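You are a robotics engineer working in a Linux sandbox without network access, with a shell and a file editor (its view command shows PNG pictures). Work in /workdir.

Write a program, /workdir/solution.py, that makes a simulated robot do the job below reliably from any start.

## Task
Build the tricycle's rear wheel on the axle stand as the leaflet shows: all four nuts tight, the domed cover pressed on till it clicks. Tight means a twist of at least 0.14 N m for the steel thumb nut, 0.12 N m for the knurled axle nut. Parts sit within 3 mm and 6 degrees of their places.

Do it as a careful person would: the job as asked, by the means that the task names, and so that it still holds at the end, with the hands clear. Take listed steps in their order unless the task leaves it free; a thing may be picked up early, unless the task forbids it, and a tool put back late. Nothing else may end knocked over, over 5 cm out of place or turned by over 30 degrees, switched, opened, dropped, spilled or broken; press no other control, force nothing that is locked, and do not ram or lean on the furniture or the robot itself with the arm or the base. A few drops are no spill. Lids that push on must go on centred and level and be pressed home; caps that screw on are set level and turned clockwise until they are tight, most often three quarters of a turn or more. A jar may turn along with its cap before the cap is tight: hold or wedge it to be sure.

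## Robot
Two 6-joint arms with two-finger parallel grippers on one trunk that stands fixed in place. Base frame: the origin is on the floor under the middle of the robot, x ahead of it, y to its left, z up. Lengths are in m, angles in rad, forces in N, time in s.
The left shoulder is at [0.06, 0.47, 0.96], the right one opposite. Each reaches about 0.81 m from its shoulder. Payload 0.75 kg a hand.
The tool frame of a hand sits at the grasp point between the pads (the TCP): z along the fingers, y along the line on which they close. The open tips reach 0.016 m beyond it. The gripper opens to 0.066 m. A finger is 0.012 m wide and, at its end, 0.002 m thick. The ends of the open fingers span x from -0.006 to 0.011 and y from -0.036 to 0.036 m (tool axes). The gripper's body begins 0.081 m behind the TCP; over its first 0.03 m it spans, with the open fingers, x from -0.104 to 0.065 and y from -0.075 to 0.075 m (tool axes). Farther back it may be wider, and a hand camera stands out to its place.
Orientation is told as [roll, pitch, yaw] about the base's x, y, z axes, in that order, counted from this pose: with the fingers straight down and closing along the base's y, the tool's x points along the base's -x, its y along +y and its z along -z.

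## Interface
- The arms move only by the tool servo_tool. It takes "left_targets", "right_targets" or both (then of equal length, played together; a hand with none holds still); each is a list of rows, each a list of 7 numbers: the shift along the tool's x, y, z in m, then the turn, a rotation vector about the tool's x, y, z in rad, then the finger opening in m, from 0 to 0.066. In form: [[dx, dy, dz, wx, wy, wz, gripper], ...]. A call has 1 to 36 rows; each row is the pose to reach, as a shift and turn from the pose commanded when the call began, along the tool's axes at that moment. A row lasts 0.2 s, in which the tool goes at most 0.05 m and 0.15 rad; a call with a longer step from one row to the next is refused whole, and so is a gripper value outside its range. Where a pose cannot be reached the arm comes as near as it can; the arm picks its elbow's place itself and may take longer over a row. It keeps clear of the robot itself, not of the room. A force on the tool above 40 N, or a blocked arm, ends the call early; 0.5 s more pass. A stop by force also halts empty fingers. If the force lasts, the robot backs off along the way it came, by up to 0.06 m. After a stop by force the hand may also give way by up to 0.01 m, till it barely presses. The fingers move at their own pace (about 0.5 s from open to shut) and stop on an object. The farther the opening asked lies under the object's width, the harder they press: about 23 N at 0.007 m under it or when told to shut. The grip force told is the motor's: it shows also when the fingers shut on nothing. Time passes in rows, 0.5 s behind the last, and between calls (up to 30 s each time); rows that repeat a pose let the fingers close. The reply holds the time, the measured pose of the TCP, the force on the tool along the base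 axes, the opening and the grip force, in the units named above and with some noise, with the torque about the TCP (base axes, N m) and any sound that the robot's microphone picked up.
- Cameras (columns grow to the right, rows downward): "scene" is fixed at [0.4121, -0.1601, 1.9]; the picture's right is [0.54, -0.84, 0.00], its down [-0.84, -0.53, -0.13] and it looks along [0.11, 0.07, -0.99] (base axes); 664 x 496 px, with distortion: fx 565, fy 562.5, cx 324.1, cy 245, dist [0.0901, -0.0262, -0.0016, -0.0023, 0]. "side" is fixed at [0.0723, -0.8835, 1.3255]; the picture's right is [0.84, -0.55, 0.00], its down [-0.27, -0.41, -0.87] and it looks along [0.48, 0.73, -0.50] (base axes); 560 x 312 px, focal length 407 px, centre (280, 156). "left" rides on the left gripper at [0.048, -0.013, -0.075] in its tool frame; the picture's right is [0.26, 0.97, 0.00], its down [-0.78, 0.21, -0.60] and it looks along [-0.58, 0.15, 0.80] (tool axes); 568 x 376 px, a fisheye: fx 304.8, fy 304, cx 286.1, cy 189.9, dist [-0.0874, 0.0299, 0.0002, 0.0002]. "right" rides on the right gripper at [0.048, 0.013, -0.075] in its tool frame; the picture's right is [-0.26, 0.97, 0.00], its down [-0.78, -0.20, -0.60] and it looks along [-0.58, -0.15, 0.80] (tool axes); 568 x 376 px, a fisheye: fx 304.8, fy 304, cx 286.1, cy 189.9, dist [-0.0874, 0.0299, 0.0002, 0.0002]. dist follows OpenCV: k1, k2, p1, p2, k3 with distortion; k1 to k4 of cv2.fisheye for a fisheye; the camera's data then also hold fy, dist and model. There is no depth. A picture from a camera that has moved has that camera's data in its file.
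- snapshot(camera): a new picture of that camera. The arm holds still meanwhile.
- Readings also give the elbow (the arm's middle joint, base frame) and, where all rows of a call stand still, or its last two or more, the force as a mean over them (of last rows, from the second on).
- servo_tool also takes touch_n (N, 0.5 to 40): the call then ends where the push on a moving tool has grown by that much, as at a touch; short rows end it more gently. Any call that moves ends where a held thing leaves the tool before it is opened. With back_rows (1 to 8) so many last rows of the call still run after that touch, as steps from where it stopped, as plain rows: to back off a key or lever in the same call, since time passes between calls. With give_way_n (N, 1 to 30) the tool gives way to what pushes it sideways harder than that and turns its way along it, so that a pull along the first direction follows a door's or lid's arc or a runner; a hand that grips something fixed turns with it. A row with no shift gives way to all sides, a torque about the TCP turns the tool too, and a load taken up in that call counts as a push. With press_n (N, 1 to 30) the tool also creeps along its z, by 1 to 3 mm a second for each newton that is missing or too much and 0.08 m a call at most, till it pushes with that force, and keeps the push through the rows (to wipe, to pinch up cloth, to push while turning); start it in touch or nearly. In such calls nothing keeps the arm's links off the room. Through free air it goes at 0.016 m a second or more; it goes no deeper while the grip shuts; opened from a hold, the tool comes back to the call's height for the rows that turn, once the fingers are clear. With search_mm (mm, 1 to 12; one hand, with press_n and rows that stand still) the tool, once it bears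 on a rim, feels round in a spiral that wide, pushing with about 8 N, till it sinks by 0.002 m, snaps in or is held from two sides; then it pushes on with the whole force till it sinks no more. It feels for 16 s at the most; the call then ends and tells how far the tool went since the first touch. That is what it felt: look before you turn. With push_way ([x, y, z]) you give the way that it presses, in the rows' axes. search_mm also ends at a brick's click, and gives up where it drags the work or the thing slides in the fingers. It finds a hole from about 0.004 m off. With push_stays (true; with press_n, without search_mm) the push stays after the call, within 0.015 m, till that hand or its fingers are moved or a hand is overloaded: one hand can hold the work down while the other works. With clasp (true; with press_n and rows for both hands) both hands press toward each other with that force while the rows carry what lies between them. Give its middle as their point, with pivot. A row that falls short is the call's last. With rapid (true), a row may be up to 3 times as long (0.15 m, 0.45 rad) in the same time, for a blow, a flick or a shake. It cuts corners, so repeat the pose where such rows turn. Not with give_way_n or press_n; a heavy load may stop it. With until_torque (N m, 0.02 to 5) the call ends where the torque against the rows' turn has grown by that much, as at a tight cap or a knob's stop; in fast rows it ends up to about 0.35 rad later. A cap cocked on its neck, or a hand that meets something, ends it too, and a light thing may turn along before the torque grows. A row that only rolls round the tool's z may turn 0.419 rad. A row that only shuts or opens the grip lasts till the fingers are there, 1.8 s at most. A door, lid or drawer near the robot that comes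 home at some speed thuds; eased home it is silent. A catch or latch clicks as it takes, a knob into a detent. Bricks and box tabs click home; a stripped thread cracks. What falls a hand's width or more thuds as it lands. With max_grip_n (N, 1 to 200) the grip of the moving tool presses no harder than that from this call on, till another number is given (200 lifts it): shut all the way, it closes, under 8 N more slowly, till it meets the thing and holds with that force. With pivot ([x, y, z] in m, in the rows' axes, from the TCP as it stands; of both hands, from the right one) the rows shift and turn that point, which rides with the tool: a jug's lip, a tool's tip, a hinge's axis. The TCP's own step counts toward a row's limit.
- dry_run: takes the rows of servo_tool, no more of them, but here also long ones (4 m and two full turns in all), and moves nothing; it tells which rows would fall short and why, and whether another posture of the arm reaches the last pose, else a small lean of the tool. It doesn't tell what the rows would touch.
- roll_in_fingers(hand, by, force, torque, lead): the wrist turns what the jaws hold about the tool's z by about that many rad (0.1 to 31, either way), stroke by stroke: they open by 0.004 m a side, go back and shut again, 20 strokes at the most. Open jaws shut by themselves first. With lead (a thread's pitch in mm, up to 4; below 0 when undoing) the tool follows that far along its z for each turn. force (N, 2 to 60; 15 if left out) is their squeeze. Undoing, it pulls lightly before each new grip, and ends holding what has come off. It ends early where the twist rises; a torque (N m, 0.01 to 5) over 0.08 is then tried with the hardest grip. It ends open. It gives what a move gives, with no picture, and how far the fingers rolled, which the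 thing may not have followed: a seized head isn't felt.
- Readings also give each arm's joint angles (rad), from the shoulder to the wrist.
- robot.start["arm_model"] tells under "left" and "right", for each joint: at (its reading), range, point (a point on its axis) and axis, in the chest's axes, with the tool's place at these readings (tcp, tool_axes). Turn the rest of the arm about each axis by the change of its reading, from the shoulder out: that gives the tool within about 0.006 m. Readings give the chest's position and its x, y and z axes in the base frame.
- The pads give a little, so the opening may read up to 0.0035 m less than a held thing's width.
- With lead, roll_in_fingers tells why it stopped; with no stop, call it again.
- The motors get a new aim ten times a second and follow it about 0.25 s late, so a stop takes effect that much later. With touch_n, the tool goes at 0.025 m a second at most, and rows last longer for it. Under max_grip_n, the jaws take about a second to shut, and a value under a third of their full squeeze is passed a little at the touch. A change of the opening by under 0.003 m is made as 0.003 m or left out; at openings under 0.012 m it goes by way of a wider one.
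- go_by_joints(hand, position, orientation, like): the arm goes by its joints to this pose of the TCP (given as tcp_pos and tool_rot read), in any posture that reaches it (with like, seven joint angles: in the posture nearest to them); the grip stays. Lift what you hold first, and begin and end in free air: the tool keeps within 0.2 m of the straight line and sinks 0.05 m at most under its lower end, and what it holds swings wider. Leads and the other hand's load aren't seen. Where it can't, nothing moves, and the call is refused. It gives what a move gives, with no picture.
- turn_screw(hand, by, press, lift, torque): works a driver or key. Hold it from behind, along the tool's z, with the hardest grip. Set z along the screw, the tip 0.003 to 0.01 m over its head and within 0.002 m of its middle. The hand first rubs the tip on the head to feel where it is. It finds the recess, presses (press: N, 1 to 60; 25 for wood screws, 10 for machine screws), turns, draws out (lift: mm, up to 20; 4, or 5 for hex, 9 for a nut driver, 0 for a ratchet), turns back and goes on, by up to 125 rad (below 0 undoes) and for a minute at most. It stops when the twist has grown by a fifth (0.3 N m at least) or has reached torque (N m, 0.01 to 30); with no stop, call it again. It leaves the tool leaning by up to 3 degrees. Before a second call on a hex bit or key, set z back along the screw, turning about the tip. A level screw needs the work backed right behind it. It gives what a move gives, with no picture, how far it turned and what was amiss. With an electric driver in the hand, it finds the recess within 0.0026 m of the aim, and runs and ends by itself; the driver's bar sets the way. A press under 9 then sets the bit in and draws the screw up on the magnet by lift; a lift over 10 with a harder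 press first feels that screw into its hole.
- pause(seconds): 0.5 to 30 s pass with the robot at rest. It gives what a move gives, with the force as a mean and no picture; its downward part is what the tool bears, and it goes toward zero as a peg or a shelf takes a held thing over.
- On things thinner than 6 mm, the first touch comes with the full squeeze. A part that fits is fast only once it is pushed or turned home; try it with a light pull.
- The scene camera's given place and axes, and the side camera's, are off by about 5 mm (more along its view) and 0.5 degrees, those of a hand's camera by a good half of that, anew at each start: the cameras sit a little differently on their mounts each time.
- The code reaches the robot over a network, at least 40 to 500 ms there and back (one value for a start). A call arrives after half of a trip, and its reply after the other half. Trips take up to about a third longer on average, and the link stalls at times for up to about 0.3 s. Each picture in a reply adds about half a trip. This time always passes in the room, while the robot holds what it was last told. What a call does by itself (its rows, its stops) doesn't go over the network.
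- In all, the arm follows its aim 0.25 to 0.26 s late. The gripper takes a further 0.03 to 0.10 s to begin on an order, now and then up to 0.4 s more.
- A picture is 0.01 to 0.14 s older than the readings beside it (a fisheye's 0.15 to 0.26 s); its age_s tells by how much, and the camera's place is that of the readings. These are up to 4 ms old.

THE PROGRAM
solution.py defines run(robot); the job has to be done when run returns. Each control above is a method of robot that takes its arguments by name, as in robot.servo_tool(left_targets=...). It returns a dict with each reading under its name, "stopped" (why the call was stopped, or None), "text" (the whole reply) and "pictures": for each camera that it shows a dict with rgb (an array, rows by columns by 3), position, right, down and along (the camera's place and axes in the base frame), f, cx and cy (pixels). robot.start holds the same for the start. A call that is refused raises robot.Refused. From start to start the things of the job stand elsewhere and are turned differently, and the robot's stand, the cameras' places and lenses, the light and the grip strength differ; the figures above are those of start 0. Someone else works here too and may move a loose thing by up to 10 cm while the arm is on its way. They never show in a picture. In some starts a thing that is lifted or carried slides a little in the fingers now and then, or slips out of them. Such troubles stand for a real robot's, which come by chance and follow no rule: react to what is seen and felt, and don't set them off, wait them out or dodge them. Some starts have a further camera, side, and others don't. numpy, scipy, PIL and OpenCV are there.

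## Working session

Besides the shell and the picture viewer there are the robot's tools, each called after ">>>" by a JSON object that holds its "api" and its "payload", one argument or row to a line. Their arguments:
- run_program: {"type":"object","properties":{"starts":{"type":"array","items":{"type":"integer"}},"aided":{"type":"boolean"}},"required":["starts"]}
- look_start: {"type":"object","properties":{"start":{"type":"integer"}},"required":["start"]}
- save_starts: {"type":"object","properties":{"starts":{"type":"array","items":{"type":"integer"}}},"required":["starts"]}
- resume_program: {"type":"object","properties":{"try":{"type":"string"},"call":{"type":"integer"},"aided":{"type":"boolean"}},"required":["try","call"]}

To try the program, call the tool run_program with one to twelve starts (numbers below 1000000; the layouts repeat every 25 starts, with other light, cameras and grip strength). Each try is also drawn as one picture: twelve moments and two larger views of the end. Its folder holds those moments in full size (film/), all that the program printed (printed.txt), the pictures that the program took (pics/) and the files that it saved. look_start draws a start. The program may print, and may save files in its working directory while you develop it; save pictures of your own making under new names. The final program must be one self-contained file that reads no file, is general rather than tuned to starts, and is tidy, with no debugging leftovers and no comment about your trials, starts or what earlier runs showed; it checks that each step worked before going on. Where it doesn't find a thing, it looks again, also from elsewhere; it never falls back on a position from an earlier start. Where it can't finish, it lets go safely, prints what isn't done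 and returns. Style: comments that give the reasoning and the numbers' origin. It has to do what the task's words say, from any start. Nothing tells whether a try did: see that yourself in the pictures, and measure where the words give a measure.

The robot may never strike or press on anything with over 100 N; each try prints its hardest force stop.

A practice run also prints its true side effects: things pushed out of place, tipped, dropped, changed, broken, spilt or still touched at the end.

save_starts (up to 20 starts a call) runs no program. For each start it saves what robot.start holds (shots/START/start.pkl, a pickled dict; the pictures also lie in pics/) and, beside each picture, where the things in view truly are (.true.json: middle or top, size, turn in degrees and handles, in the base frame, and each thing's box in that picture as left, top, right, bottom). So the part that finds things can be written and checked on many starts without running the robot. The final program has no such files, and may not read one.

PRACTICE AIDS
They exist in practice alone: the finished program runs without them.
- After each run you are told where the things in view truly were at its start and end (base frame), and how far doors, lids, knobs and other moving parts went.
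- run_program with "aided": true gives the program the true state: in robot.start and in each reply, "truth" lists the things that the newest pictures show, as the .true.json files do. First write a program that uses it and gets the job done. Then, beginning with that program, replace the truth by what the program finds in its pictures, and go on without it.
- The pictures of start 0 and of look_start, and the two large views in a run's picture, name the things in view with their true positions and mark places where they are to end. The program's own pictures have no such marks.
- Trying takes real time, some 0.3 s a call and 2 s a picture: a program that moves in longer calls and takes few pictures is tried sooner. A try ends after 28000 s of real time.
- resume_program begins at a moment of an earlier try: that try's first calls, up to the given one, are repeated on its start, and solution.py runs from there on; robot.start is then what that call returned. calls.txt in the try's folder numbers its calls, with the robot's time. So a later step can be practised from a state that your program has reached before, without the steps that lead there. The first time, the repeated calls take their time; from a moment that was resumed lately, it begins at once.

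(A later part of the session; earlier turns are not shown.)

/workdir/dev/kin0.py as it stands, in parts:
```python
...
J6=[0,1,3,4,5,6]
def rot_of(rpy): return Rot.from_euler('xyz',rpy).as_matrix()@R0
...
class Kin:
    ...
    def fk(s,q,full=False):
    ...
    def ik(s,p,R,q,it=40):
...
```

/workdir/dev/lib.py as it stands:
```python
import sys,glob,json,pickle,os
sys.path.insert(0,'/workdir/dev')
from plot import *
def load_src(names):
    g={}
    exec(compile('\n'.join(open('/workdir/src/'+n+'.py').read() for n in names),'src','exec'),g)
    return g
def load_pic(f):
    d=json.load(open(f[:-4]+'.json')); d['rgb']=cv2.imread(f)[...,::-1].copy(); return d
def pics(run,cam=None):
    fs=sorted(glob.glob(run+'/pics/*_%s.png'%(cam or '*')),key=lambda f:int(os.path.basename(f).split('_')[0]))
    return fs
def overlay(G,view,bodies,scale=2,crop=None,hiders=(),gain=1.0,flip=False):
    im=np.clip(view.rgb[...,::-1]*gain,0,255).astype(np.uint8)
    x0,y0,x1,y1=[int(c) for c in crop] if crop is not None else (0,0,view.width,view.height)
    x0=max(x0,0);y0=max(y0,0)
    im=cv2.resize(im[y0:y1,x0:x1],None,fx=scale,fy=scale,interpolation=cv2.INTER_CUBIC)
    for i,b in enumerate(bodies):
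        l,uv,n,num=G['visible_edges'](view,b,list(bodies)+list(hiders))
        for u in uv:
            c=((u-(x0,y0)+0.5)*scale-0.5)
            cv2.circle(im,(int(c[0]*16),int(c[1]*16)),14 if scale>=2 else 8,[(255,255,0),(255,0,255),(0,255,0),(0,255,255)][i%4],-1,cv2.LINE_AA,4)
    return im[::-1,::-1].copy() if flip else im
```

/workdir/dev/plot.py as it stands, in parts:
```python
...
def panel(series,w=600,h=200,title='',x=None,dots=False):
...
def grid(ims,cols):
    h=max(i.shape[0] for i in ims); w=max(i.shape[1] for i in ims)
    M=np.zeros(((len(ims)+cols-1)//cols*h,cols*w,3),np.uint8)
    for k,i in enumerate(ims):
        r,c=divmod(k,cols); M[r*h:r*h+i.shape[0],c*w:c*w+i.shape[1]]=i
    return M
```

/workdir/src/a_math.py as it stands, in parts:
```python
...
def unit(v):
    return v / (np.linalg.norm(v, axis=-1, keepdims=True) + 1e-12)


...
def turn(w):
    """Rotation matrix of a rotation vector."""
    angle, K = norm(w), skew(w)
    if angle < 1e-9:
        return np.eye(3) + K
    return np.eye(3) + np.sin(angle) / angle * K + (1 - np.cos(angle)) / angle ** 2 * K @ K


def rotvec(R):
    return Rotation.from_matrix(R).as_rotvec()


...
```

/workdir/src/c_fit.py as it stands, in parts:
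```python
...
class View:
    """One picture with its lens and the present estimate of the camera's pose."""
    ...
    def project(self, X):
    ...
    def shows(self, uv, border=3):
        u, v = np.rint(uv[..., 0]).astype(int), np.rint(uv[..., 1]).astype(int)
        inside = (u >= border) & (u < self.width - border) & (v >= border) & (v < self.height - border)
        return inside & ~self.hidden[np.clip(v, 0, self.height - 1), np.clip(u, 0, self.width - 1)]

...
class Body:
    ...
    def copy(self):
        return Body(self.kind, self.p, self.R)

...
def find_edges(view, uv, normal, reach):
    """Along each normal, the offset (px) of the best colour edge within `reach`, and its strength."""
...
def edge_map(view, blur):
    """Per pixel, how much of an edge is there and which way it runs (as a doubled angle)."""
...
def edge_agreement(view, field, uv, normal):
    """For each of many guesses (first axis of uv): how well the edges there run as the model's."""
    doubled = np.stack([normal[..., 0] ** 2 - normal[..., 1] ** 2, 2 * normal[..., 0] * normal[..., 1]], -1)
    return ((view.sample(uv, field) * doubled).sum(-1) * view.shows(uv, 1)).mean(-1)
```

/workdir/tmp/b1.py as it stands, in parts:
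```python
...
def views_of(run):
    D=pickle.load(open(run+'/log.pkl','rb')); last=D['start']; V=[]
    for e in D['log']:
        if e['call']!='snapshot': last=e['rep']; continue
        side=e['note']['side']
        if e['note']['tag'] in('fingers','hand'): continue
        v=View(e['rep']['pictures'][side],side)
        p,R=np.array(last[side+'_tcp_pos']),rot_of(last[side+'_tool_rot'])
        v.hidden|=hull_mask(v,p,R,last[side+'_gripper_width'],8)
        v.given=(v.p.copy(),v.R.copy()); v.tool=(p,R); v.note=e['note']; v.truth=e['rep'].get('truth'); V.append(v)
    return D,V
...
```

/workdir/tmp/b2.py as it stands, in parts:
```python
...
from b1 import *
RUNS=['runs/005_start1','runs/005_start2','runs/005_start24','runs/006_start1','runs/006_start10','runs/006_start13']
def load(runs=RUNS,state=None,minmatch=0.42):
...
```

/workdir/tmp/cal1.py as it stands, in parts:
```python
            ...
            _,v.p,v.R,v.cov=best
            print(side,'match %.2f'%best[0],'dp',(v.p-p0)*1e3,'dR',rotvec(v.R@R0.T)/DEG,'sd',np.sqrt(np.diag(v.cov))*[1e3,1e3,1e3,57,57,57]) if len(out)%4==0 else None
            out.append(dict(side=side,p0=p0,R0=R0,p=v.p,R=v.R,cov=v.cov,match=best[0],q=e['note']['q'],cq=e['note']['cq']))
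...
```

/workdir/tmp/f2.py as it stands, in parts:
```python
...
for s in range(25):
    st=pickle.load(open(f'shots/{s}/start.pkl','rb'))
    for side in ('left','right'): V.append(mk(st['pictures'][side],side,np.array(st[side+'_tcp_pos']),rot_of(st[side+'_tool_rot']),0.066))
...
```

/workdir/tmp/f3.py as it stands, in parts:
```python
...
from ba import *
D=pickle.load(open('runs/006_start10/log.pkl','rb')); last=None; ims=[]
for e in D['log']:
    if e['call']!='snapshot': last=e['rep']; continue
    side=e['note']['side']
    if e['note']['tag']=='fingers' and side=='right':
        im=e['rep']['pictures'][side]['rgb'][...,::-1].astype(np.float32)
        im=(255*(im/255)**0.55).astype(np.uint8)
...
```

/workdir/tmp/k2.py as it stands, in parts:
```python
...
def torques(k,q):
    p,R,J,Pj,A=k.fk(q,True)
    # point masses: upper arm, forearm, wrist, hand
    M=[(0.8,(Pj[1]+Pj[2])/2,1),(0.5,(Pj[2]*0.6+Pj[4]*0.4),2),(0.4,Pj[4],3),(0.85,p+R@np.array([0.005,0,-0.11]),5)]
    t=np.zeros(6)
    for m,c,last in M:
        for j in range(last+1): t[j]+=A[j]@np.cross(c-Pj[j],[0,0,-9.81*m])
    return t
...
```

View /workdir/tmp/p.png

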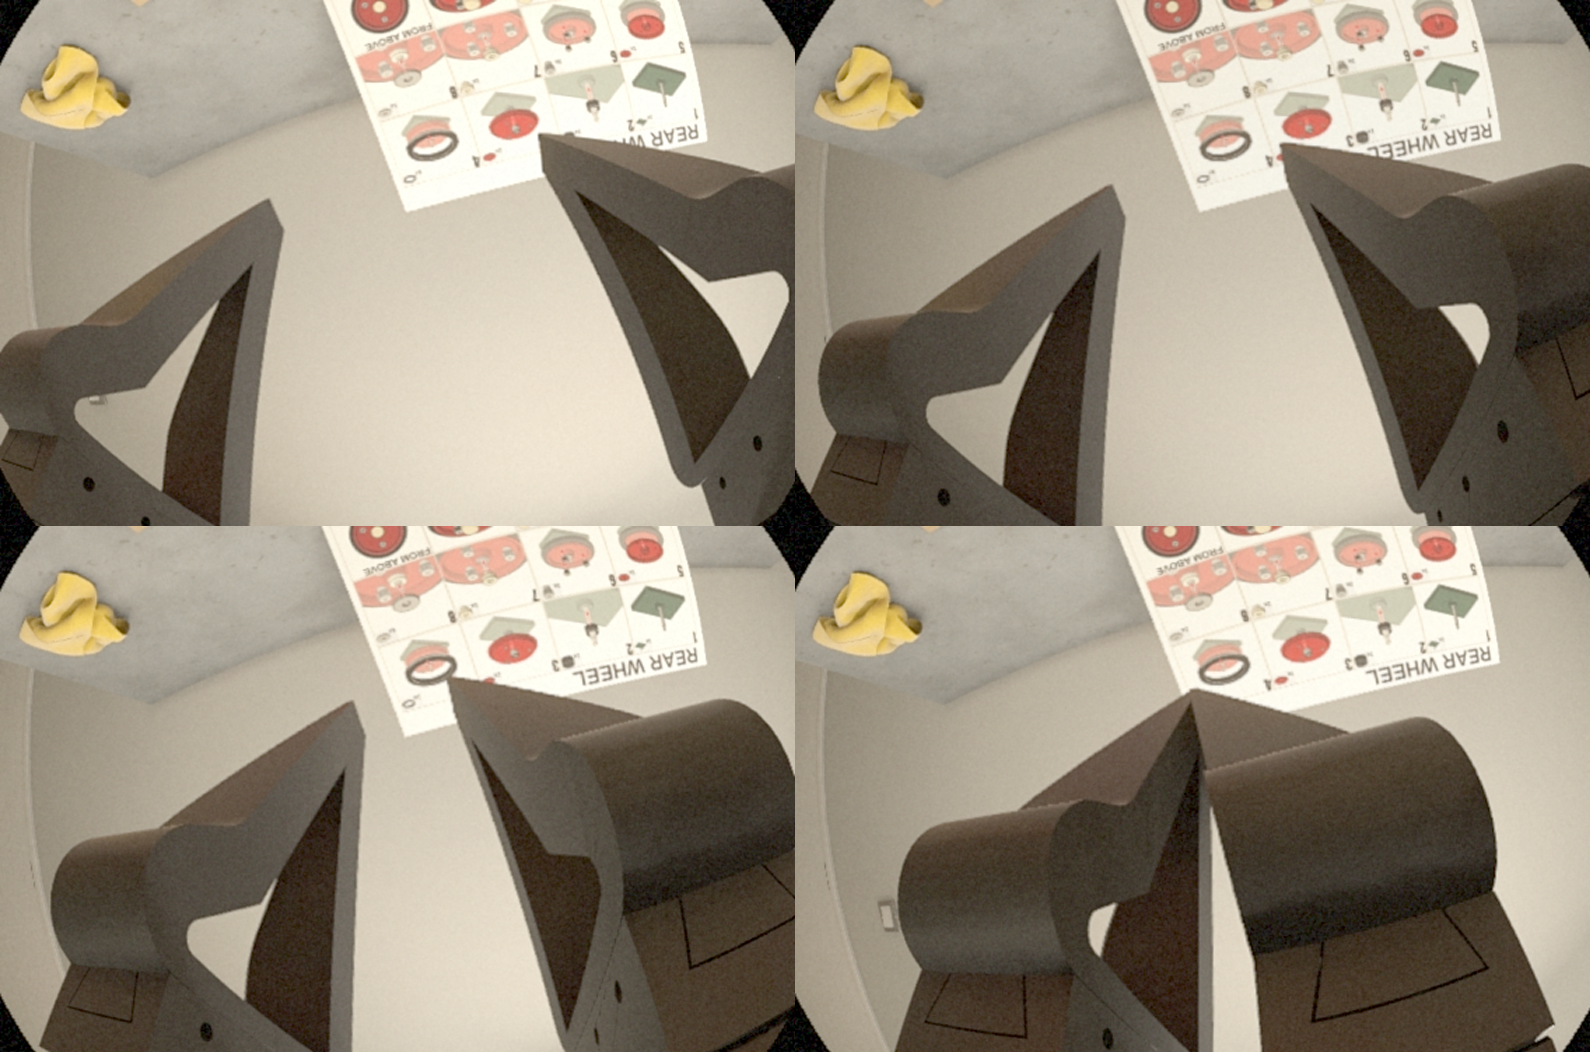

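```bash
cd /workdir; cat > tmp/f4.py <<'E'
import sys; sys.path.insert(0,'dev')
from ba import *
from scipy.optimize import least_squares
from scipy.sparse import lil_matrix
def mk(pic,side,p,R,w):
    v=View(pic,side); v.p=(v.p-p)@R; v.R=R.T@v.R; v.given=(v.p.copy(),v.R.copy()); v.w=w; v.rgb=v.rgb.astype(np.uint8); return v
cams=[]
for run in ('runs/006_start1','runs/006_start10','runs/006_start13'):
    D=pickle.load(open(run+'/log.pkl','rb')); last=None; d={}
    for e in D['log']:
        if e['call']!='snapshot': last=e['rep']; continue
        side=e['note']['side']
        if e['note']['tag']=='fingers' and e['note']['width']>0.01:
            d.setdefault(side,[]).append(mk(e['rep']['pictures'][side],side,np.array(last[side+'_tcp_pos']),rot_of(last[side+'_tool_rot']),e['note']['width']))
    cams+=list(d.values())
for s in range(25):
    st=pickle.load(open(f'shots/{s}/start.pkl','rb'))
    for side in ('left','right'): cams.append([mk(st['pictures'][side],side,np.array(st[side+'_tcp_pos']),rot_of(st[side+'_tool_rot']),0.066)])
# per finger: tip a (x,z), tip b (x,z), y of tip, lower start(x,y) at z=14, lower end (x,y) at z=-35, upper start (x,y) at z=14, upper end (x,y) at z=-25
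f0=np.array([7.5,16.2,-2,15.9,0, -2.5,0.2,-15.5,5.4, 8,2,16,19.5]*2,float)
def lines(f,s):
    L=np.array([[(f[0],f[4],f[1]),(f[2],f[4],f[3])],[(f[5],f[6],14),(f[7],f[8],-35)],[(f[9],f[10],14),(f[11],f[12],-25)]])*MM
    L[...,1]*=s; return L
T=[np.linspace(0.15,0.85,6),np.linspace(0,1,25),np.linspace(0,1,20)]
def pts(F,w):
    X=[];Tn=[]
    for s,f in ((1,F[:13]),(-1,F[13:])):
        for l,t in zip(lines(f,s),T):
            X.append(l[0]+np.outer(t,l[1]-l[0])+[0,s*w/2,0]); Tn.append(np.tile(unit(l[1]-l[0]),(len(t),1)))
    return np.vstack(X),np.vstack(Tn)
def setp(v,x): v.p=v.given[0]+x[:3]*MM; v.R=turn(x[3:]*DEG)@v.given[1]
def proj(v,F):
    X,Tn=pts(F,v.w); uv=v.project(X); a=unit(v.project(X+1e-4*Tn)-uv); return uv,a[:,::-1]*(1,-1)
F=f0.copy(); XC=np.zeros((len(cams),6))
def coarse():
  for c,V in enumerate(cams):
    v=V[0]; E=edge_map(v,1.5); setp(v,np.zeros(6)); X,_=pts(F,v.w); n=proj(v,F)[1]
    g=np.arange(-7,7.1,0.7); W=np.array([(a,b,c_) for a in g for b in g for c_ in g[::2]])
    sc=edge_agreement(v,E,v.project(X[None]-W[:,None]*MM),n); XC[c]=np.r_[W[sc.argmax()],0,0,0]
coarse()
for it,reach in enumerate((8,6,4,4,3,2,2,1.5)):
    if it==3: coarse()
    obs=[]
    for c,V in enumerate(cams):
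        for v in V:
            setp(v,XC[c]); uv,n=proj(v,F); off,st=find_edges(v,uv,n,reach); obs.append((c,v,uv+n*off[:,None],n,st*v.shows(uv))); v.match=(st/(1+(off/.9)**4)).mean()
    def res(x):
        out=[]
        for c,v,t,n,st in obs:
            setp(v,x[26+6*c:32+6*c]); r=((t-v.project(pts(x[:26],v.w)[0]))*n).sum(1)
            out.append(np.sqrt(st)*r/np.sqrt(1+(r/(0.3*reach))**2)/0.6)
        return np.r_[np.concatenate(out),(x[:26]-f0)/2,(x[26:].reshape(-1,6)/[2,2,2,.3,.3,.3]).ravel(),(x[:13]-x[13:26])/SYM]
    SYM=0.3
    m=len(obs[0][2]); S=lil_matrix((m*len(obs)+26+XC.size+13,26+XC.size)); S[:,:26]=1
    for i,o in enumerate(obs): S[i*m:i*m+m,26+6*o[0]:32+6*o[0]]=1
    for j in range(XC.size): S[m*len(obs)+26+j,26+j]=1
    s=least_squares(res,np.r_[F,XC.ravel()],jac_sparsity=S,max_nfev=8,x_scale='jac',tr_options=dict(atol=1e-10,btol=1e-10)); F=s.x[:26]; XC=s.x[26:].reshape(-1,6)
    print(reach,'match %.2f'%np.mean([o[1].match for o in obs]))
print(F.reshape(2,13)); print(XC[:6],[round(v.match,2) for V in cams for v in V])
for side in('left','right'):
    i=[k for k,V in enumerate(cams) if V[0].name==side]; a=np.array([cams[k][0].p for k in i])*1e3; b=np.array([cams[k][0].given[0] for k in i])*1e3
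    print(side,'fit',a.mean(0),a.std(0),'given',b.mean(0),b.std(0),'diff',XC[i].mean(0),XC[i].std(0))
ims=[]
for v in (cams[0][0],cams[3][2],cams[9][0],cams[20][0]):
    im=cv2.resize((255*(v.rgb[...,::-1]/255)**0.55).astype(np.uint8),None,fx=1.4,fy=1.4)
    for u in proj(v,F)[0]: cv2.circle(im,tuple(((u+.5)*1.4-.5).round().astype(int)),1,(0,255,0),-1)
    ims.append(im)
cv2.imwrite('tmp/p.png',grid(ims,2))
E
time python3 tmp/f4.py
```

```text
8 match 0.45
6 match 0.83
4 match 0.96
4 match 0.72
3 match 0.96
2 match 0.96
2 match 0.95
1.5 match 0.95
[[  7.5   16.33  -2.01  16.23   0.01  -1.81   0.24 -19.54   5.16   8.98   3.38  17.05  19.76]
 [  7.5   16.28  -2.01  16.23   0.1   -1.75   0.29 -19.48   5.15   9.01   3.15  16.98  19.68]]
[[ 0.65 -0.4  -1.12  0.09 -0.01 -0.81]
 [-0.07 -0.19 -2.87 -0.03  0.07 -0.03]
 [ 3.18 -2.69 -2.72 -0.09  0.35 -0.64]
 [-3.59 -2.52 -0.3   0.04  0.31  0.14]
 [-2.55  1.21 -1.33  0.15  0.22  0.16]
 [-1.69 -1.35  5.05  0.25  0.04  0.15]] [np.float64(0.83), np.float64(0.56), np.float64(0.95), np.float64(0.98), np.float64(0.99), np.float64(0.99), np.float64(0.81), np.float64(0.95), np.float64(0.99), np.float64(0.95), np.float64(0.98), np.float64(0.97), np.float64(0.98), np.float64(0.99), np.float64(0.82), np.float64(0.96), np.float64(0.84), np.float64(0.82), np.float64(0.98), np.float64(0.98), np.float64(0.98), np.float64(0.98), np.float64(0.98), np.float64(0.97), np.float64(0.95), np.float64(0.97), np.float64(0.92), np.float64(0.98), np.float64(0.99), np.float64(0.98), np.float64(0.96), np.float64(0.99), np.float64(0.98), np.float64(0.99), np.float64(0.98), np.float64(0.98), np.float64(0.98), np.float64(0.95), np.float64(0.99), np.float64(0.98), np.float64(0.99), np.float64(0.97), np.float64(0.96), np.float64(0.98), np.float64(0.99), np.float64(0.98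), np.float64(0.97), np.float64(0.96), np.float64(0.98), np.float64(0.99), np.float64(0.99), np.float64(0.98), np.float64(0.99), np.float64(0.97), np.float64(0.94), np.float64(0.97), np.float64(0.98), np.float64(0.99), np.float64(0.98), np.float64(0.98), np.float64(0.99), np.float64(0.99), np.float64(0.82), np.float64(0.9), np.float64(0.99), np.float64(0.98), np.float64(0.99), np.float64(0.99)]
left fit [ 48.09 -13.05 -73.75] [2.51 1.66 2.45] given [ 48.4  -12.8  -73.81] [0.86 1.02 0.27] diff [-0.31 -0.25  0.07 -0.01 -0.01 -0.12] [2.89 1.83 2.46 0.15 0.15 0.23]
right fit [ 48.63  12.46 -74.42] [2.19 1.63 2.86] given [ 48.22  12.83 -74.16] [0.59 0.49 0.21] diff [ 0.4  -0.37 -0.26  0.02  0.    0.1 ] [2.18 1.61 2.86 0.15 0.14 0.16]
real	0m33.722s
user	0m32.658s
sys	0m1.272s
```

View /workdir/tmp/p.png

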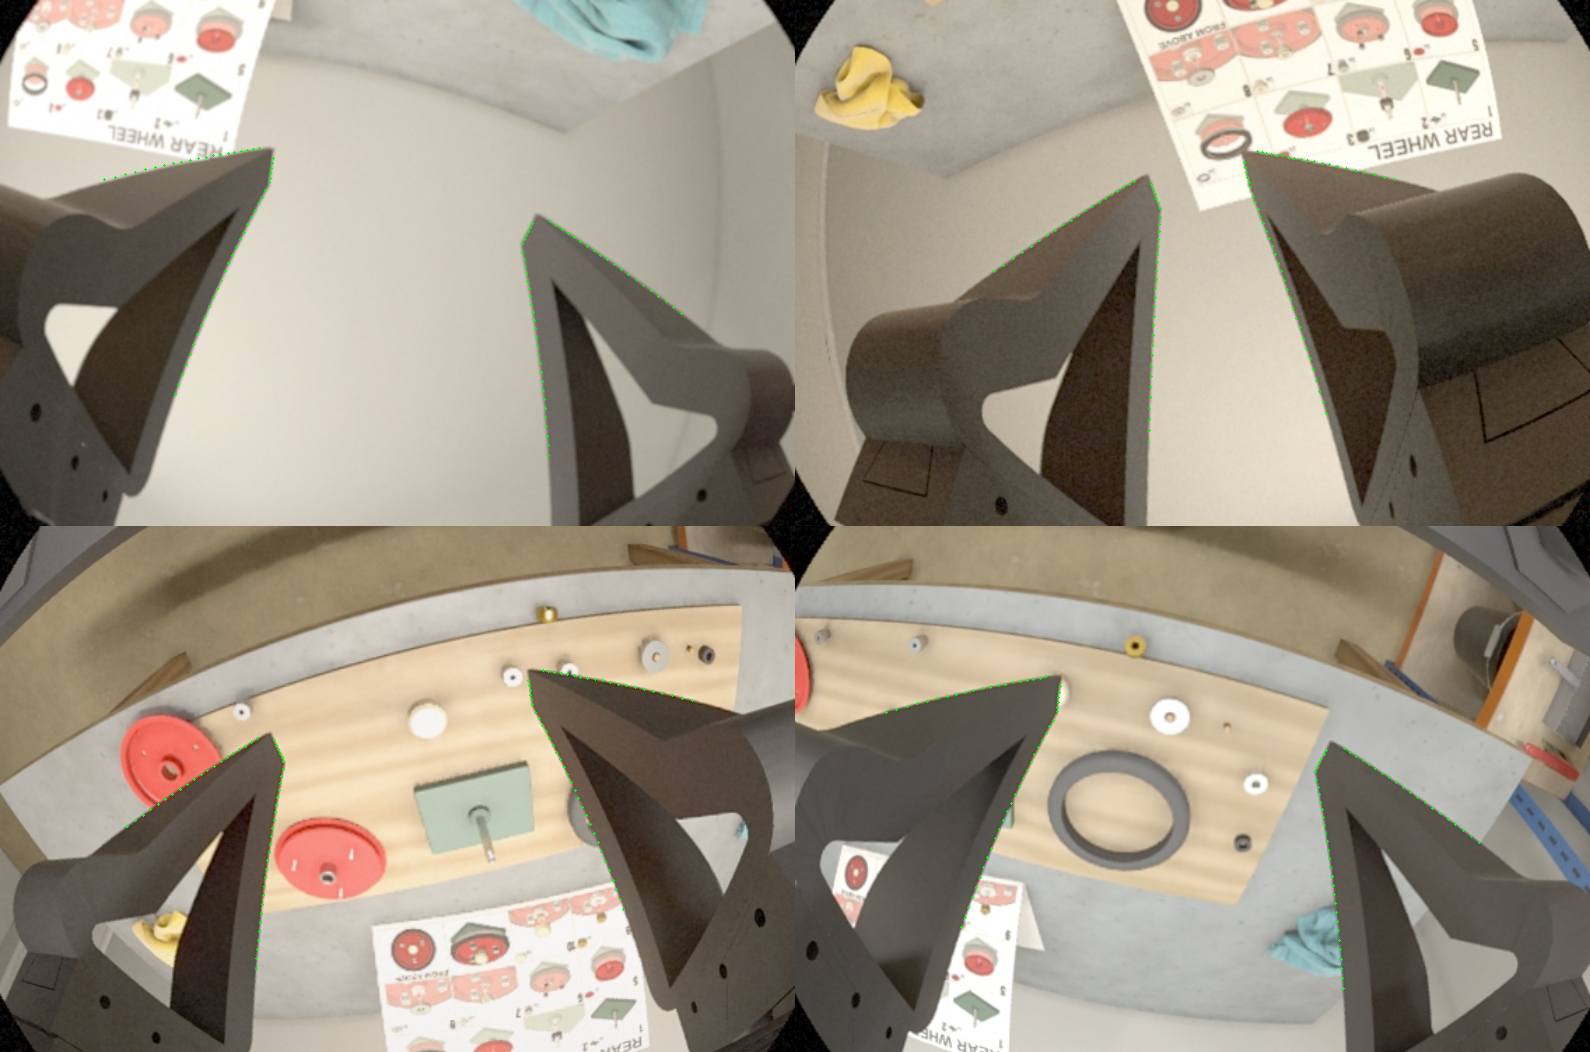

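```bash
cd /workdir; cat > tmp/s1.py <<'E'
import sys; sys.path.insert(0,'dev')
from ba import *
from kin0 import Kin,J6
np.set_printoptions(precision=3,suppress=True,linewidth=200)
sys.path.insert(0,'tmp')
from k2 import torques
allr=[]
for run in ['runs/005_start1','runs/005_start2','runs/005_start24','runs/006_start1','runs/006_start10','runs/006_start13']:
    D=pickle.load(open(run+'/log.pkl','rb'))
    for side in ('right','left'):
        k=Kin(D['start'],side); E=[];T=[];DQ=[];TG=[]
        for e in D['log']:
            if e['call']!='servo_tool' or e['note']['side']!=side or e['rep']['stopped']: continue
            rep=e['rep']; rows=e['kw'][side+'_targets']
            if side+'_mean force' not in rep and not str(e['note']['tag']).startswith('step'): continue
            p=np.array(rep[side+'_tcp_pos']); R=rot_of(rep[side+'_tool_rot']); q=k.ik(p,R,np.array(rep[side+'_joint angles'])[J6])[0]
            J=k.fk(q,True)[2]; w=np.r_[rep.get(side+'_mean force',rep[side+'_ft_force']),rep[side+'_torque']]
            E.append(q-e['note']['cq']); T.append(J.T@w); DQ.append(q-e['note']['q_before']); TG.append(torques(k,q))
        E,T,DQ,TG=map(np.array,(E,T,DQ,TG))
        if len(E)<15: continue
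        out=[]
        for j in range(6):
            A=np.c_[E[:,j],np.ones(len(E))]; c=np.linalg.lstsq(A,T[:,j],rcond=None)[0]; out.append('%.0f/%.2f(%.2f)'%(c[0],c[1],(A@c-T[:,j]).std()))
        print(run[-11:],side,len(E),'K/off(res)',' '.join(out))
        allr.append((run,side,E,T,DQ,TG))
pickle.dump(allr,open('tmp/fr.pkl','wb'))
ims=[]
for j in range(6):
    S=[];X=[]
    for run,side,E,T,DQ,TG in allr:
        if side=='right': m=np.abs(DQ[:,j])>0.002; S.append(E[m,j]*1e3); X.append(TG[m,j] if j in(1,2,3,4) else np.clip(DQ[m,j],-.1,.1))
    ims.append(panel(S,520,300,'joint %d meas-cmd mrad vs gravity torque / dq'%j,X,True))
cv2.imwrite('tmp/p.png',grid(ims,3))
print([e['rep']['text'] for e in D['log'] if e['call']=='servo_tool'][3])
E
python3 tmp/s1.py
```

```text
/005_start1 right 123 K/off(res) 38/-0.01(0.32) 19/-0.02(0.42) 66/0.17(0.80) 0/0.01(0.08) 30/-0.05(0.57) 1/0.01(0.04)
/005_start2 right 123 K/off(res) 59/0.01(0.35) 11/0.18(0.51) 116/-0.04(0.80) 4/-0.08(0.08) 28/-0.15(0.65) 3/0.01(0.04)
005_start24 right 123 K/off(res) 24/0.01(0.32) 17/0.02(0.45) 69/0.23(0.80) -1/0.01(0.07) 35/-0.11(0.51) 2/0.01(0.03)
/006_start1 right 35 K/off(res) 25/-0.07(0.16) 3/-0.09(0.48) 77/-0.22(0.67) 1/0.03(0.05) -37/-0.18(0.65) 2/0.01(0.04)
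/006_start1 left 29 K/off(res) 31/-0.01(0.26) 7/-0.01(0.50) 74/0.15(0.88) 1/-0.02(0.08) 41/-0.30(0.81) 2/-0.00(0.04)
006_start10 right 38 K/off(res) 25/-0.09(0.18) 11/0.05(0.40) 84/0.33(0.85) 1/0.03(0.06) 11/-0.01(0.74) 1/0.01(0.03)
006_start10 left 26 K/off(res) 26/-0.05(0.28) 13/-0.09(0.35) 38/-0.22(0.89) 0/-0.02(0.08) -31/-0.15(0.69) 1/-0.01(0.03)
006_start13 right 38 K/off(res) 21/-0.08(0.12) 15/0.02(0.35) 90/-0.18(0.65) 1/0.02(0.06) -10/-0.05(0.65) 2/0.00(0.04)
006_start13 left 26 K/off(res) 37/0.04(0.17) 20/-0.00(0.38) 71/0.10(0.71) 2/-0.03(0.08) -26/-0.01(0.63) 3/0.01(0.03)
t: 8.8
left_tcp_pos: [0.5908, 0.2644, 0.9964]
left_tool_rot: [-0.014, -0.095, -0.359]
left_ft_force: [3.5, -2.0, 1.4]
left_torque: [0.04, 0.05, 0.05]
left_gripper_width: 0.0659
left_gripper_force: 0.0
left_joint angles: [0.365, 0.817, 0.0, 0.508, 0.014, 1.724, 0.007]
left_elbow: [0.302, 0.377, 1.1221]
right_tcp_pos: [0.3308, -0.3494, 0.9996]
right_tool_rot: [0.003, 0.0, -0.003]
right_ft_force: [2.2, 2.0, 1.1]
right_torque: [-0.05, 0.03, -0.06]
right_gripper_width: 0.0659
right_gripper_force: 0.0
right_joint angles: [0.417, -0.183, 0.0, 1.977, 0.003, 1.347, 0.417]
right_elbow: [0.063, -0.469, 1.266]
left joints allow a turn about the tool's z of: [2.967, -2.967]
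chest position: [-0.0001, 0.0001, 0.9601]
chest axes: [[1.0, 0.0, 0.0], [0.0, 1.0, 0.0], [0.0, 0.0, 1.0]]
```

View /workdir/tmp/p.png

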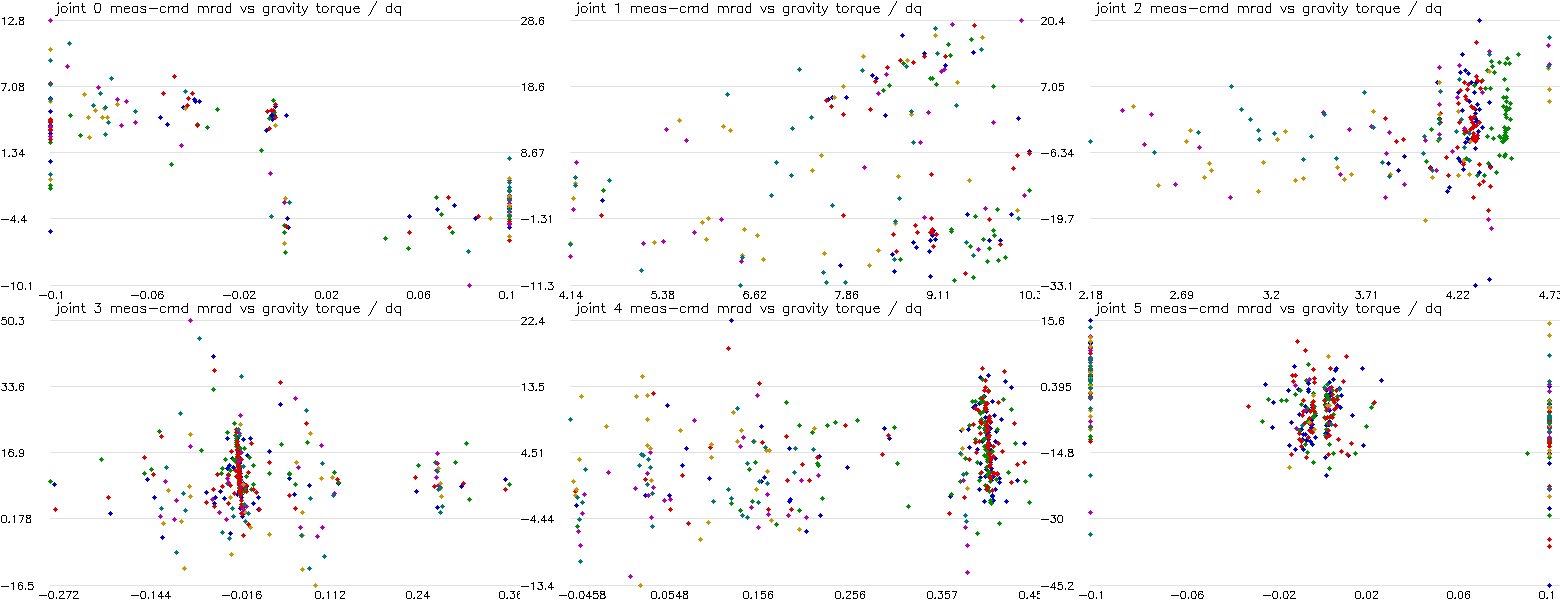

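```bash
cd /workdir; cat > tmp/s2.py <<'E'
import sys; sys.path.insert(0,'dev')
from ba import *
from kin0 import Kin,J6
np.set_printoptions(precision=1,suppress=True,linewidth=200)
D=pickle.load(open('runs/005_start2/log.pkl','rb')); side='right'; k=Kin(D['start'],side); q0=None
for e in D['log']:
    tag=str(e['note']['tag']) if e['note'] else ''
    if e['call']=='snapshot' or tag not in('step1','step2','step5'): continue
    rep=e['rep']; p=np.array(rep[side+'_tcp_pos']); R=rot_of(rep[side+'_tool_rot']); q=k.ik(p,R,np.array(rep[side+'_joint angles'])[J6])[0]
    if q0 is None: q0=e['note']['cq']; p0=k.fk(q0)[0]
    w=np.r_[rep[side+'_ft_force'],rep[side+'_torque']]
    print(tag,'%.1f'%rep['t'],'cmd',((e['note']['cq']-q0)*1e3)[int(tag[-1])].round(),'q',(q-q0)*1e3,'p',(p-p0)*1e3,'F',w[:3],'tau',k.fk(q,True)[2].T@w)
E
python3 tmp/s2.py
```

```text
step1 91.7 cmd 0.0 q [-5.  12.2 -6.8  8.8  9.7 -2.3] p [ 0.5 -2.3 -6.4] F [ 0.9  0.4 -0.3] tau [-0.1  0.2 -0.1 -0.  -0.1  0. ]
step1 92.8 cmd 3.0 q [-4.8 11.6 -5.4  8.9  3.9 -2.3] p [ 1.  -1.9 -5.9] F [2.1 0.8 0.3] tau [-0.3 -0.3 -0.6  0.  -0.3  0. ]
step1 93.9 cmd 6.0 q [-4.8 10.9 -2.9 16.3  2.2 -7.6] p [ 0.3 -1.3 -6.2] F [ 0.1 -1.  -0.6] tau [-0.6  0.4  0.3 -0.1  0.1  0. ]
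step1 95.0 cmd 9.0 q [-4.8 11.1 -2.7 17.3  2.8 -9.2] p [ 0.1 -1.3 -6.5] F [0.9 1.7 0.1] tau [ 0.6 -0.1 -0.4  0.1 -0.2  0. ]
step1 96.2 cmd 6.0 q [-5.1 11.1 -3.7 17.3  7.8 -9.3] p [-0.3 -1.7 -6.7] F [-2.9 -2.4 -0.1] tau [-0.4  0.3  0.9 -0.   0.5  0.1]
step1 97.2 cmd 3.0 q [-4.8 11.4 -4.3 16.9 10.1 -8.7] p [-0.6 -1.7 -6.9] F [-1.8 -0.3 -0.2] tau [0.4 0.2 0.4 0.1 0.2 0.1]
step1 98.3 cmd -0.0 q [-3.9 10.4 -1.8  9.   2.5 -2.6] p [ 0.2 -1.7 -6.4] F [ 3.3  1.2 -0.7] tau [-0.4  0.2 -0.5 -0.1 -0.4 -0. ]
step1 99.4 cmd -3.0 q [-3.8 10.1 -1.1  8.9  2.2 -2.4] p [ 0.1 -1.7 -6.4] F [ 1.5  0.2 -1. ] tau [-0.4  0.5  0.  -0.1 -0.2 -0. ]
step1 100.5 cmd -6.0 q [-2.8 10.8 -3.5  6.1  7.7  0.7] p [-0.4 -1.6 -6.6] F [ 1.9  0.7 -1.6] tau [-0.2  0.8  0.1 -0.1 -0.2 -0. ]
step1 101.8 cmd -9.0 q [-3.6 11.5 -6.8 11.  14.4 -4.6] p [-0.7 -1.7 -6.5] F [ 2.7  2.  -0.9] tau [ 0.2  0.4 -0.4 -0.  -0.4 -0.1]
step1 102.8 cmd -12.0 q [-3.8 10.9 -5.4 12.7  8.6 -4.6] p [-0.2 -1.3 -6. ] F [ 1.1  0.8 -1.3] tau [ 0.1  0.7  0.1 -0.  -0.1 -0. ]
step1 103.9 cmd -15.0 q [-3.6 10.4 -5.3 12.4 12.  -4.2] p [-0.7 -1.5 -6.1] F [ 3.4  1.5 -2.7] tau [-0.3  1.4  0.1 -0.1 -0.3 -0.1]
step1 105.0 cmd -12.0 q [-3.5  9.9 -5.2 12.4 10.5 -4. ] p [-0.5 -1.3 -5.6] F [ 5.3  3.3 -0.8] tau [ 0.1  0.1 -1.1 -0.1 -0.8 -0.1]
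step1 106.1 cmd -9.0 q [-3.3  9.1 -5.2 12.3  8.3 -3.8] p [-0.2 -1.  -4.8] F [6.2 2.4 0. ] tau [-0.8 -0.4 -1.5 -0.2 -1.  -0.1]
step1 107.4 cmd -6.0 q [-3.3  8.9 -2.3 15.7  3.6 -6.6] p [-0.4 -0.6 -5.3] F [ 2.3  1.7 -1. ] tau [ 0.1  0.4 -0.4 -0.  -0.4 -0. ]
step1 108.5 cmd -3.0 q [ -3.6   8.7  -1.8  21.3   6.4 -12.9] p [-1.1 -0.5 -5.7] F [ 3.2  1.4 -1.2] tau [-0.3  0.6 -0.3 -0.  -0.3  0. ]
step2 109.5 cmd 6.0 q [ -3.4   8.5   3.2  20.4  -0.5 -11.4] p [-1.2 -0.6 -6.8] F [5.9 4.  0.4] tau [ 0.2 -0.8 -1.9  0.  -1.1  0. ]
step2 110.7 cmd 12.0 q [-3.3  8.4  7.8 10.6  7.9 -8.2] p [-2.8 -2.8 -9.6] F [ 1.   0.6 -0.3] tau [ 0.   0.  -0.2 -0.  -0.2 -0.1]
step2 111.8 cmd 18.0 q [-3.   8.7 14.7  7.1  0.8 -5.2] p [ -3.2  -3.3 -11.7] F [ 5.1  2.4 -0.1] tau [-0.4 -0.3 -1.3 -0.1 -0.8 -0. ]
step2 112.8 cmd 24.0 q [-2.9  7.8 17.1  7.   3.2 -5.1] p [ -4.   -3.8 -12.4] F [ 4.8  2.3 -0.5] tau [-0.3 -0.1 -1.2 -0.1 -0.8 -0.1]
step2 113.9 cmd 18.0 q [-3.   8.8 15.   9.6 11.4 -3.9] p [ -4.9  -4.  -13.1] F [ 1.9  1.8 -0.2] tau [ 0.4 -0.  -0.5  0.  -0.3 -0. ]
step2 115.0 cmd 12.0 q [-3.   8.5 15.2 15.1  9.4 -5.9] p [ -5.   -3.3 -12.8] F [-2.7 -3.2 -0.5] tau [-0.8  0.6  1.1 -0.2  0.6 -0. ]
step2 116.1 cmd 6.0 q [-2.6  7.  17.8  6.   6.2 -0.7] p [ -4.6  -4.  -12.5] F [-2.2 -1.8 -1.4] tau [-0.2  1.2  1.4 -0.   0.7 -0. ]
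step2 117.2 cmd 0.0 q [-2.6  6.5  4.8 18.4  9.  -9.8] p [-2.9 -1.2 -7.2] F [-3.1 -1.2 -1. ] tau [0.4 0.9 1.2 0.1 0.6 0. ]
step2 118.3 cmd -6.0 q [-2.6  7.5  2.4 13.3  5.3 -8.2] p [-1.6 -1.2 -6.5] F [-2.8 -3.5 -1.5] tau [-0.9  1.3  1.7 -0.2  0.9 -0. ]
step2 119.4 cmd -12.0 q [-2.6  7.2 -0.3 19.3  5.3 -9.8] p [-1.4 -0.2 -5.2] F [-2.  -1.1 -1.7] tau [ 0.1  1.4  1.3 -0.   0.6 -0. ]
step2 120.5 cmd -18.0 q [ -3.    6.2  -5.4  15.3   5.4 -10. ] p [ 0.1 -0.1 -2.5] F [-2.7 -2.1 -0.7] tau [-0.2  0.7  1.1 -0.1  0.6 -0. ]
step2 121.6 cmd -24.0 q [ -2.2   6.9 -12.3  16.6   6.5  -8.1] p [ 1.   1.2 -0.3] F [-3.7 -2.4 -1.1] tau [-0.   1.   1.5 -0.   0.8 -0. ]
step2 122.7 cmd -18.0 q [ -2.2   7.8 -14.4  14.5   0.8  -7.2] p [2.3 1.7 0.7] F [ 3.2  1.4 -0.3] tau [-0.3  0.1 -0.6 -0.  -0.4  0. ]
step2 123.8 cmd -12.0 q [ -2.3   6.5 -11.6  15.6   1.2  -9. ] p [1.7 1.4 0.3] F [5.  2.6 0.3] tau [-0.3 -0.5 -1.4 -0.  -0.9 -0. ]
step2 125.0 cmd -6.0 q [-2.   6.  -7.4 14.2  1.5 -6.8] p [ 0.8  0.9 -1.1] F [3.  1.8 0.2] tau [-0.  -0.5 -1.  -0.  -0.7 -0. ]
step2 126.1 cmd 0.0 q [-1.9  6.2 -1.7 15.5  0.7 -6.2] p [-0.4  0.4 -3.4] F [3.  1.3 0.5] tau [-0.3 -0.6 -1.  -0.1 -0.6 -0. ]
step5 162.7 cmd 12.0 q [-0.7  3.7  3.1 12.4  7.3  1.4] p [-2.4 -0.3 -4.5] F [-2.3 -1.1 -0.3] tau [ 0.3  0.3  0.7 -0.   0.4 -0.1]
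step5 163.8 cmd 24.0 q [-0.6  2.9  4.2 12.4  7.9  5.6] p [-2.7 -0.4 -4.5] F [-3.6 -2.8 -0.4] tau [-0.3  0.6  1.2 -0.2  0.7 -0.1]
step5 164.9 cmd 36.0 q [-0.2  3.9  1.3 14.6 11.3 21.1] p [-2.9  0.1 -4.4] F [-2.3 -1.8 -0.9] tau [-0.1  0.8  1.1 -0.2  0.6 -0.1]
step5 166.0 cmd 48.0 q [ 0.   2.9  2.4 10.6  5.5 43.6] p [-2.1  0.2 -3.5] F [-3.1 -2.9 -1.1] tau [-0.5  1.   1.4 -0.1  0.8 -0. ]
step5 167.1 cmd 36.0 q [-0.6  2.6  3.1 14.4  8.2 37.8] p [-2.6 -0.1 -3.9] F [-3.3 -2.  -1.2] tau [-0.   1.   1.4  0.1  0.7  0.1]
step5 168.3 cmd 24.0 q [-0.4  3.3  1.3 16.1  5.  21.1] p [-2.   0.7 -3.2] F [0.3 1.8 0.6] tau [ 0.9 -0.4 -0.4  0.2 -0.2  0. ]
step5 169.5 cmd 12.0 q [-0.8  3.4  0.6 16.8  3.7 10.6] p [-1.6  0.7 -2.9] F [ 2.6  1.8 -0.8] tau [ 0.   0.4 -0.3  0.1 -0.3  0.1]
step5 170.6 cmd 0.0 q [-0.8  2.6  2.8 14.1 -2.4  5.4] p [-1.   0.7 -2.5] F [2.1 2.  0.1] tau [ 0.3 -0.2 -0.7  0.1 -0.4  0.1]
step5 171.7 cmd -12.0 q [ -0.4   2.9   2.5  19.8  -2.  -19.7] p [-1.5  1.5 -2.6] F [2.3 1.7 0. ] tau [ 0.1 -0.2 -0.7  0.  -0.4  0. ]
step5 172.8 cmd -24.0 q [ -0.7   2.7   2.8  20.8  -2.1 -27.9] p [-1.5  1.4 -2.6] F [1.8 1.  0.3] tau [-0.2 -0.3 -0.6  0.  -0.3  0.1]
step5 173.8 cmd -36.0 q [ -1.3   3.7   0.8  11.    0.5 -36.5] p [-0.7  0.1 -2.8] F [ 0.4  1.2 -1.1] tau [ 0.5  0.6  0.2  0.1 -0.1  0. ]
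step5 174.9 cmd -48.0 q [ -0.6   3.4   1.4  11.7  -0.1 -50.9] p [-1.   0.5 -2.8] F [1.1 1.1 0.3] tau [ 0.2 -0.3 -0.5  0.1 -0.3  0. ]
step5 176.1 cmd -36.0 q [ -1.2   2.2   3.4  18.4   4.6 -52.9] p [-2.2  0.3 -3.3] F [-0.9 -0.7  0.1] tau [-0.  -0.   0.2 -0.1  0.1 -0.1]
step5 177.2 cmd -24.0 q [ -1.    2.6   2.2  12.6   5.4 -32.8] p [-1.8 -0.1 -3.2] F [ 0.3  0.6 -0.6] tau [ 0.3  0.4  0.2  0.   0.1 -0. ]
step5 178.2 cmd -12.0 q [ -0.9   1.6   4.9  12.5   1.7 -27.1] p [-1.8 -0.1 -3.2] F [ 1.  -0.7 -0.6] tau [-0.7  0.4  0.2 -0.2  0.  -0.1]
step5 179.3 cmd 0.0 q [-1.   2.6  2.4  6.3  2.1 -3.7] p [-1.  -0.5 -2.9] F [ 1.2 -0.1  0.2] tau [-0.4 -0.1 -0.2 -0.1 -0.1 -0. ]
step5 183.2 cmd 0.0 q [-0.1  1.9  4.9  2.2 -1.8  0.4] p [-1.  -0.4 -3. ] F [1.4 1.6 0.3] tau [ 0.5 -0.3 -0.5  0.1 -0.3 -0. ]
step5 187.1 cmd 0.0 q [-0.6  1.5  6.4  6.1 -2.8 -3.2] p [-1.2 -0.4 -3.2] F [ 1.8  0.8 -0.1] tau [-0.1 -0.  -0.4 -0.1 -0.3 -0.1]
step5 191.0 cmd 0.0 q [-0.3  2.   4.6  5.7  0.5 -2.6] p [-1.4 -0.3 -3.2] F [1.8 0.1 0.4] tau [-0.6 -0.4 -0.6 -0.1 -0.3 -0. ]
```

```bash
cd /workdir; cat > tmp/s3.py <<'E'
import sys; sys.path.insert(0,'dev')
from ba import *
data=pickle.load(open('tmp/kdata.pkl','rb'))
for key,d in data.items():
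    cp=np.array([r['tool'][1].T@(r['given'][0]-r['tool'][0]) for r in d['rows']])*1e3
    Rs=[r['tool'][1].T@r['given'][1] for r in d['rows']]; Rm=Rotation.from_matrix(Rs).mean().as_matrix()
    w=np.array([rotvec(R@Rm.T) for R in Rs])*1e3
    print(key,cp.mean(0),cp.std(0),w.std(0),Rm.T.ravel().round(3))
D=pickle.load(open('runs/005_start2/log.pkl','rb'))
e=[e for e in D['log'] if e['call']=='snapshot'][0]; print({k:v for k,v in e['rep']['pictures']['right'].items() if k!='rgb'})
for e in D['log']:
    if e['call']=='pause': print(e['rep']['right_tcp_pos'],e['rep']['right_tool_rot'],e['rep']['right_joint angles'],e['rep']['left_tool_rot'])
print([e['rep']['left_tool_rot'] for e in D['log'] if e['call']=='servo_tool'][30:40])
E
python3 tmp/s3.py
```

```text
('runs/005_start1', 'right') [ 49.02  12.4  -74.38] [0.37 0.32 0.49] [1.26 1.43 0.57] [-0.26  0.97 -0.   -0.78 -0.2  -0.6  -0.58 -0.15  0.8 ]
('runs/005_start1', 'left') [ 47.48 -11.93 -73.44] [0.5  0.4  0.18] [0.71 0.76 0.49] [ 0.26  0.97 -0.   -0.78  0.2  -0.6  -0.58  0.15  0.8 ]
('runs/005_start2', 'right') [ 48.38  12.22 -74.2 ] [0.23 0.19 0.21] [0.62 0.68 0.58] [-0.26  0.97 -0.   -0.78 -0.21 -0.6  -0.58 -0.15  0.8 ]
('runs/005_start2', 'left') [ 48.46 -11.61 -73.99] [0.25 0.16 0.25] [1.08 0.93 0.67] [ 0.26  0.97 -0.   -0.78  0.2  -0.6  -0.58  0.15  0.8 ]
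('runs/005_start24', 'right') [ 48.18  12.06 -73.9 ] [0.29 0.23 0.25] [0.78 0.61 0.61] [-0.26  0.97 -0.   -0.78 -0.21 -0.6  -0.58 -0.15  0.8 ]
('runs/005_start24', 'left') [ 49.28 -11.54 -74.09] [0.41 0.26 0.28] [0.83 0.65 0.43] [ 0.26  0.97 -0.   -0.78  0.2  -0.6  -0.58  0.15  0.8 ]
('runs/006_start1', 'left') [ 47.24 -12.3  -73.53] [0.29 0.56 0.29] [0.68 0.62 0.54] [ 0.26  0.97 -0.   -0.78  0.2  -0.6  -0.58  0.15  0.8 ]
('runs/006_start1', 'right') [ 49.05  12.48 -74.28] [0.27 0.34 0.23] [0.53 0.81 0.44] [-0.26  0.97  0.   -0.78 -0.2  -0.6  -0.58 -0.15  0.8 ]
('runs/006_start10', 'left') [ 49.24 -11.54 -74.14] [0.47 0.18 0.27] [0.61 0.59 0.78] [ 0.26  0.97 -0.   -0.78  0.2  -0.6  -0.58  0.15  0.8 ]
('runs/006_start10', 'right') [ 47.95  12.19 -73.97] [0.3  0.24 0.2 ] [0.77 0.76 0.67] [-0.26  0.97 -0.   -0.78 -0.2  -0.6  -0.58 -0.15  0.8 ]
('runs/006_start13', 'left') [ 47.51 -13.55 -73.86] [0.41 0.26 0.24] [0.68 0.97 0.49] [ 0.26  0.97 -0.   -0.78  0.2  -0.6  -0.58  0.15  0.8 ]
('runs/006_start13', 'right') [ 48.85  13.25 -74.18] [0.24 0.2  0.18] [0.77 0.63 0.68] [-0.25  0.97 -0.   -0.78 -0.2  -0.6  -0.58 -0.15  0.8 ]
{'position': array([ 0.55, -0.22,  0.93]), 'right': array([-0.74,  0.65,  0.18]), 'down': array([0.27, 0.04, 0.96]), 'along': array([ 0.62,  0.76, -0.2 ]), 'f': 304.8, 'cx': 286.1, 'cy': 189.9, 'fy': 304.0, 'dist': array([-0.09,  0.03,  0.  ,  0.  ]), 'model': 'fisheye', 'age_s': 0.163}
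[0.6188, -0.1205, 0.884] [0.003, -0.642, 0.565] [0.557, 0.777, 0.0, 1.091, 0.017, 0.632, -0.023] [-0.01, 0.004, 0.003]
[0.6186, -0.1205, 0.8838] [0.005, -0.642, 0.565] [0.557, 0.777, 0.0, 1.093, 0.017, 0.632, -0.023] [-0.01, 0.004, 0.003]
[0.6184, -0.1204, 0.8838] [0.005, -0.64, 0.565] [0.557, 0.777, 0.0, 1.093, 0.017, 0.632, -0.021] [-0.01, 0.004, 0.003]
[[-0.003, 0.001, 0.001], [-0.003, 0.001, 0.001], [-0.003, 0.001, 0.001], [-0.003, 0.001, 0.001], [-0.003, 0.001, 0.001], [-0.003, 0.001, 0.001], [-0.003, 0.001, 0.001], [-0.003, 0.001, 0.001], [-0.005, 0.001, 0.001], [-0.005, 0.001, 0.001]]
```

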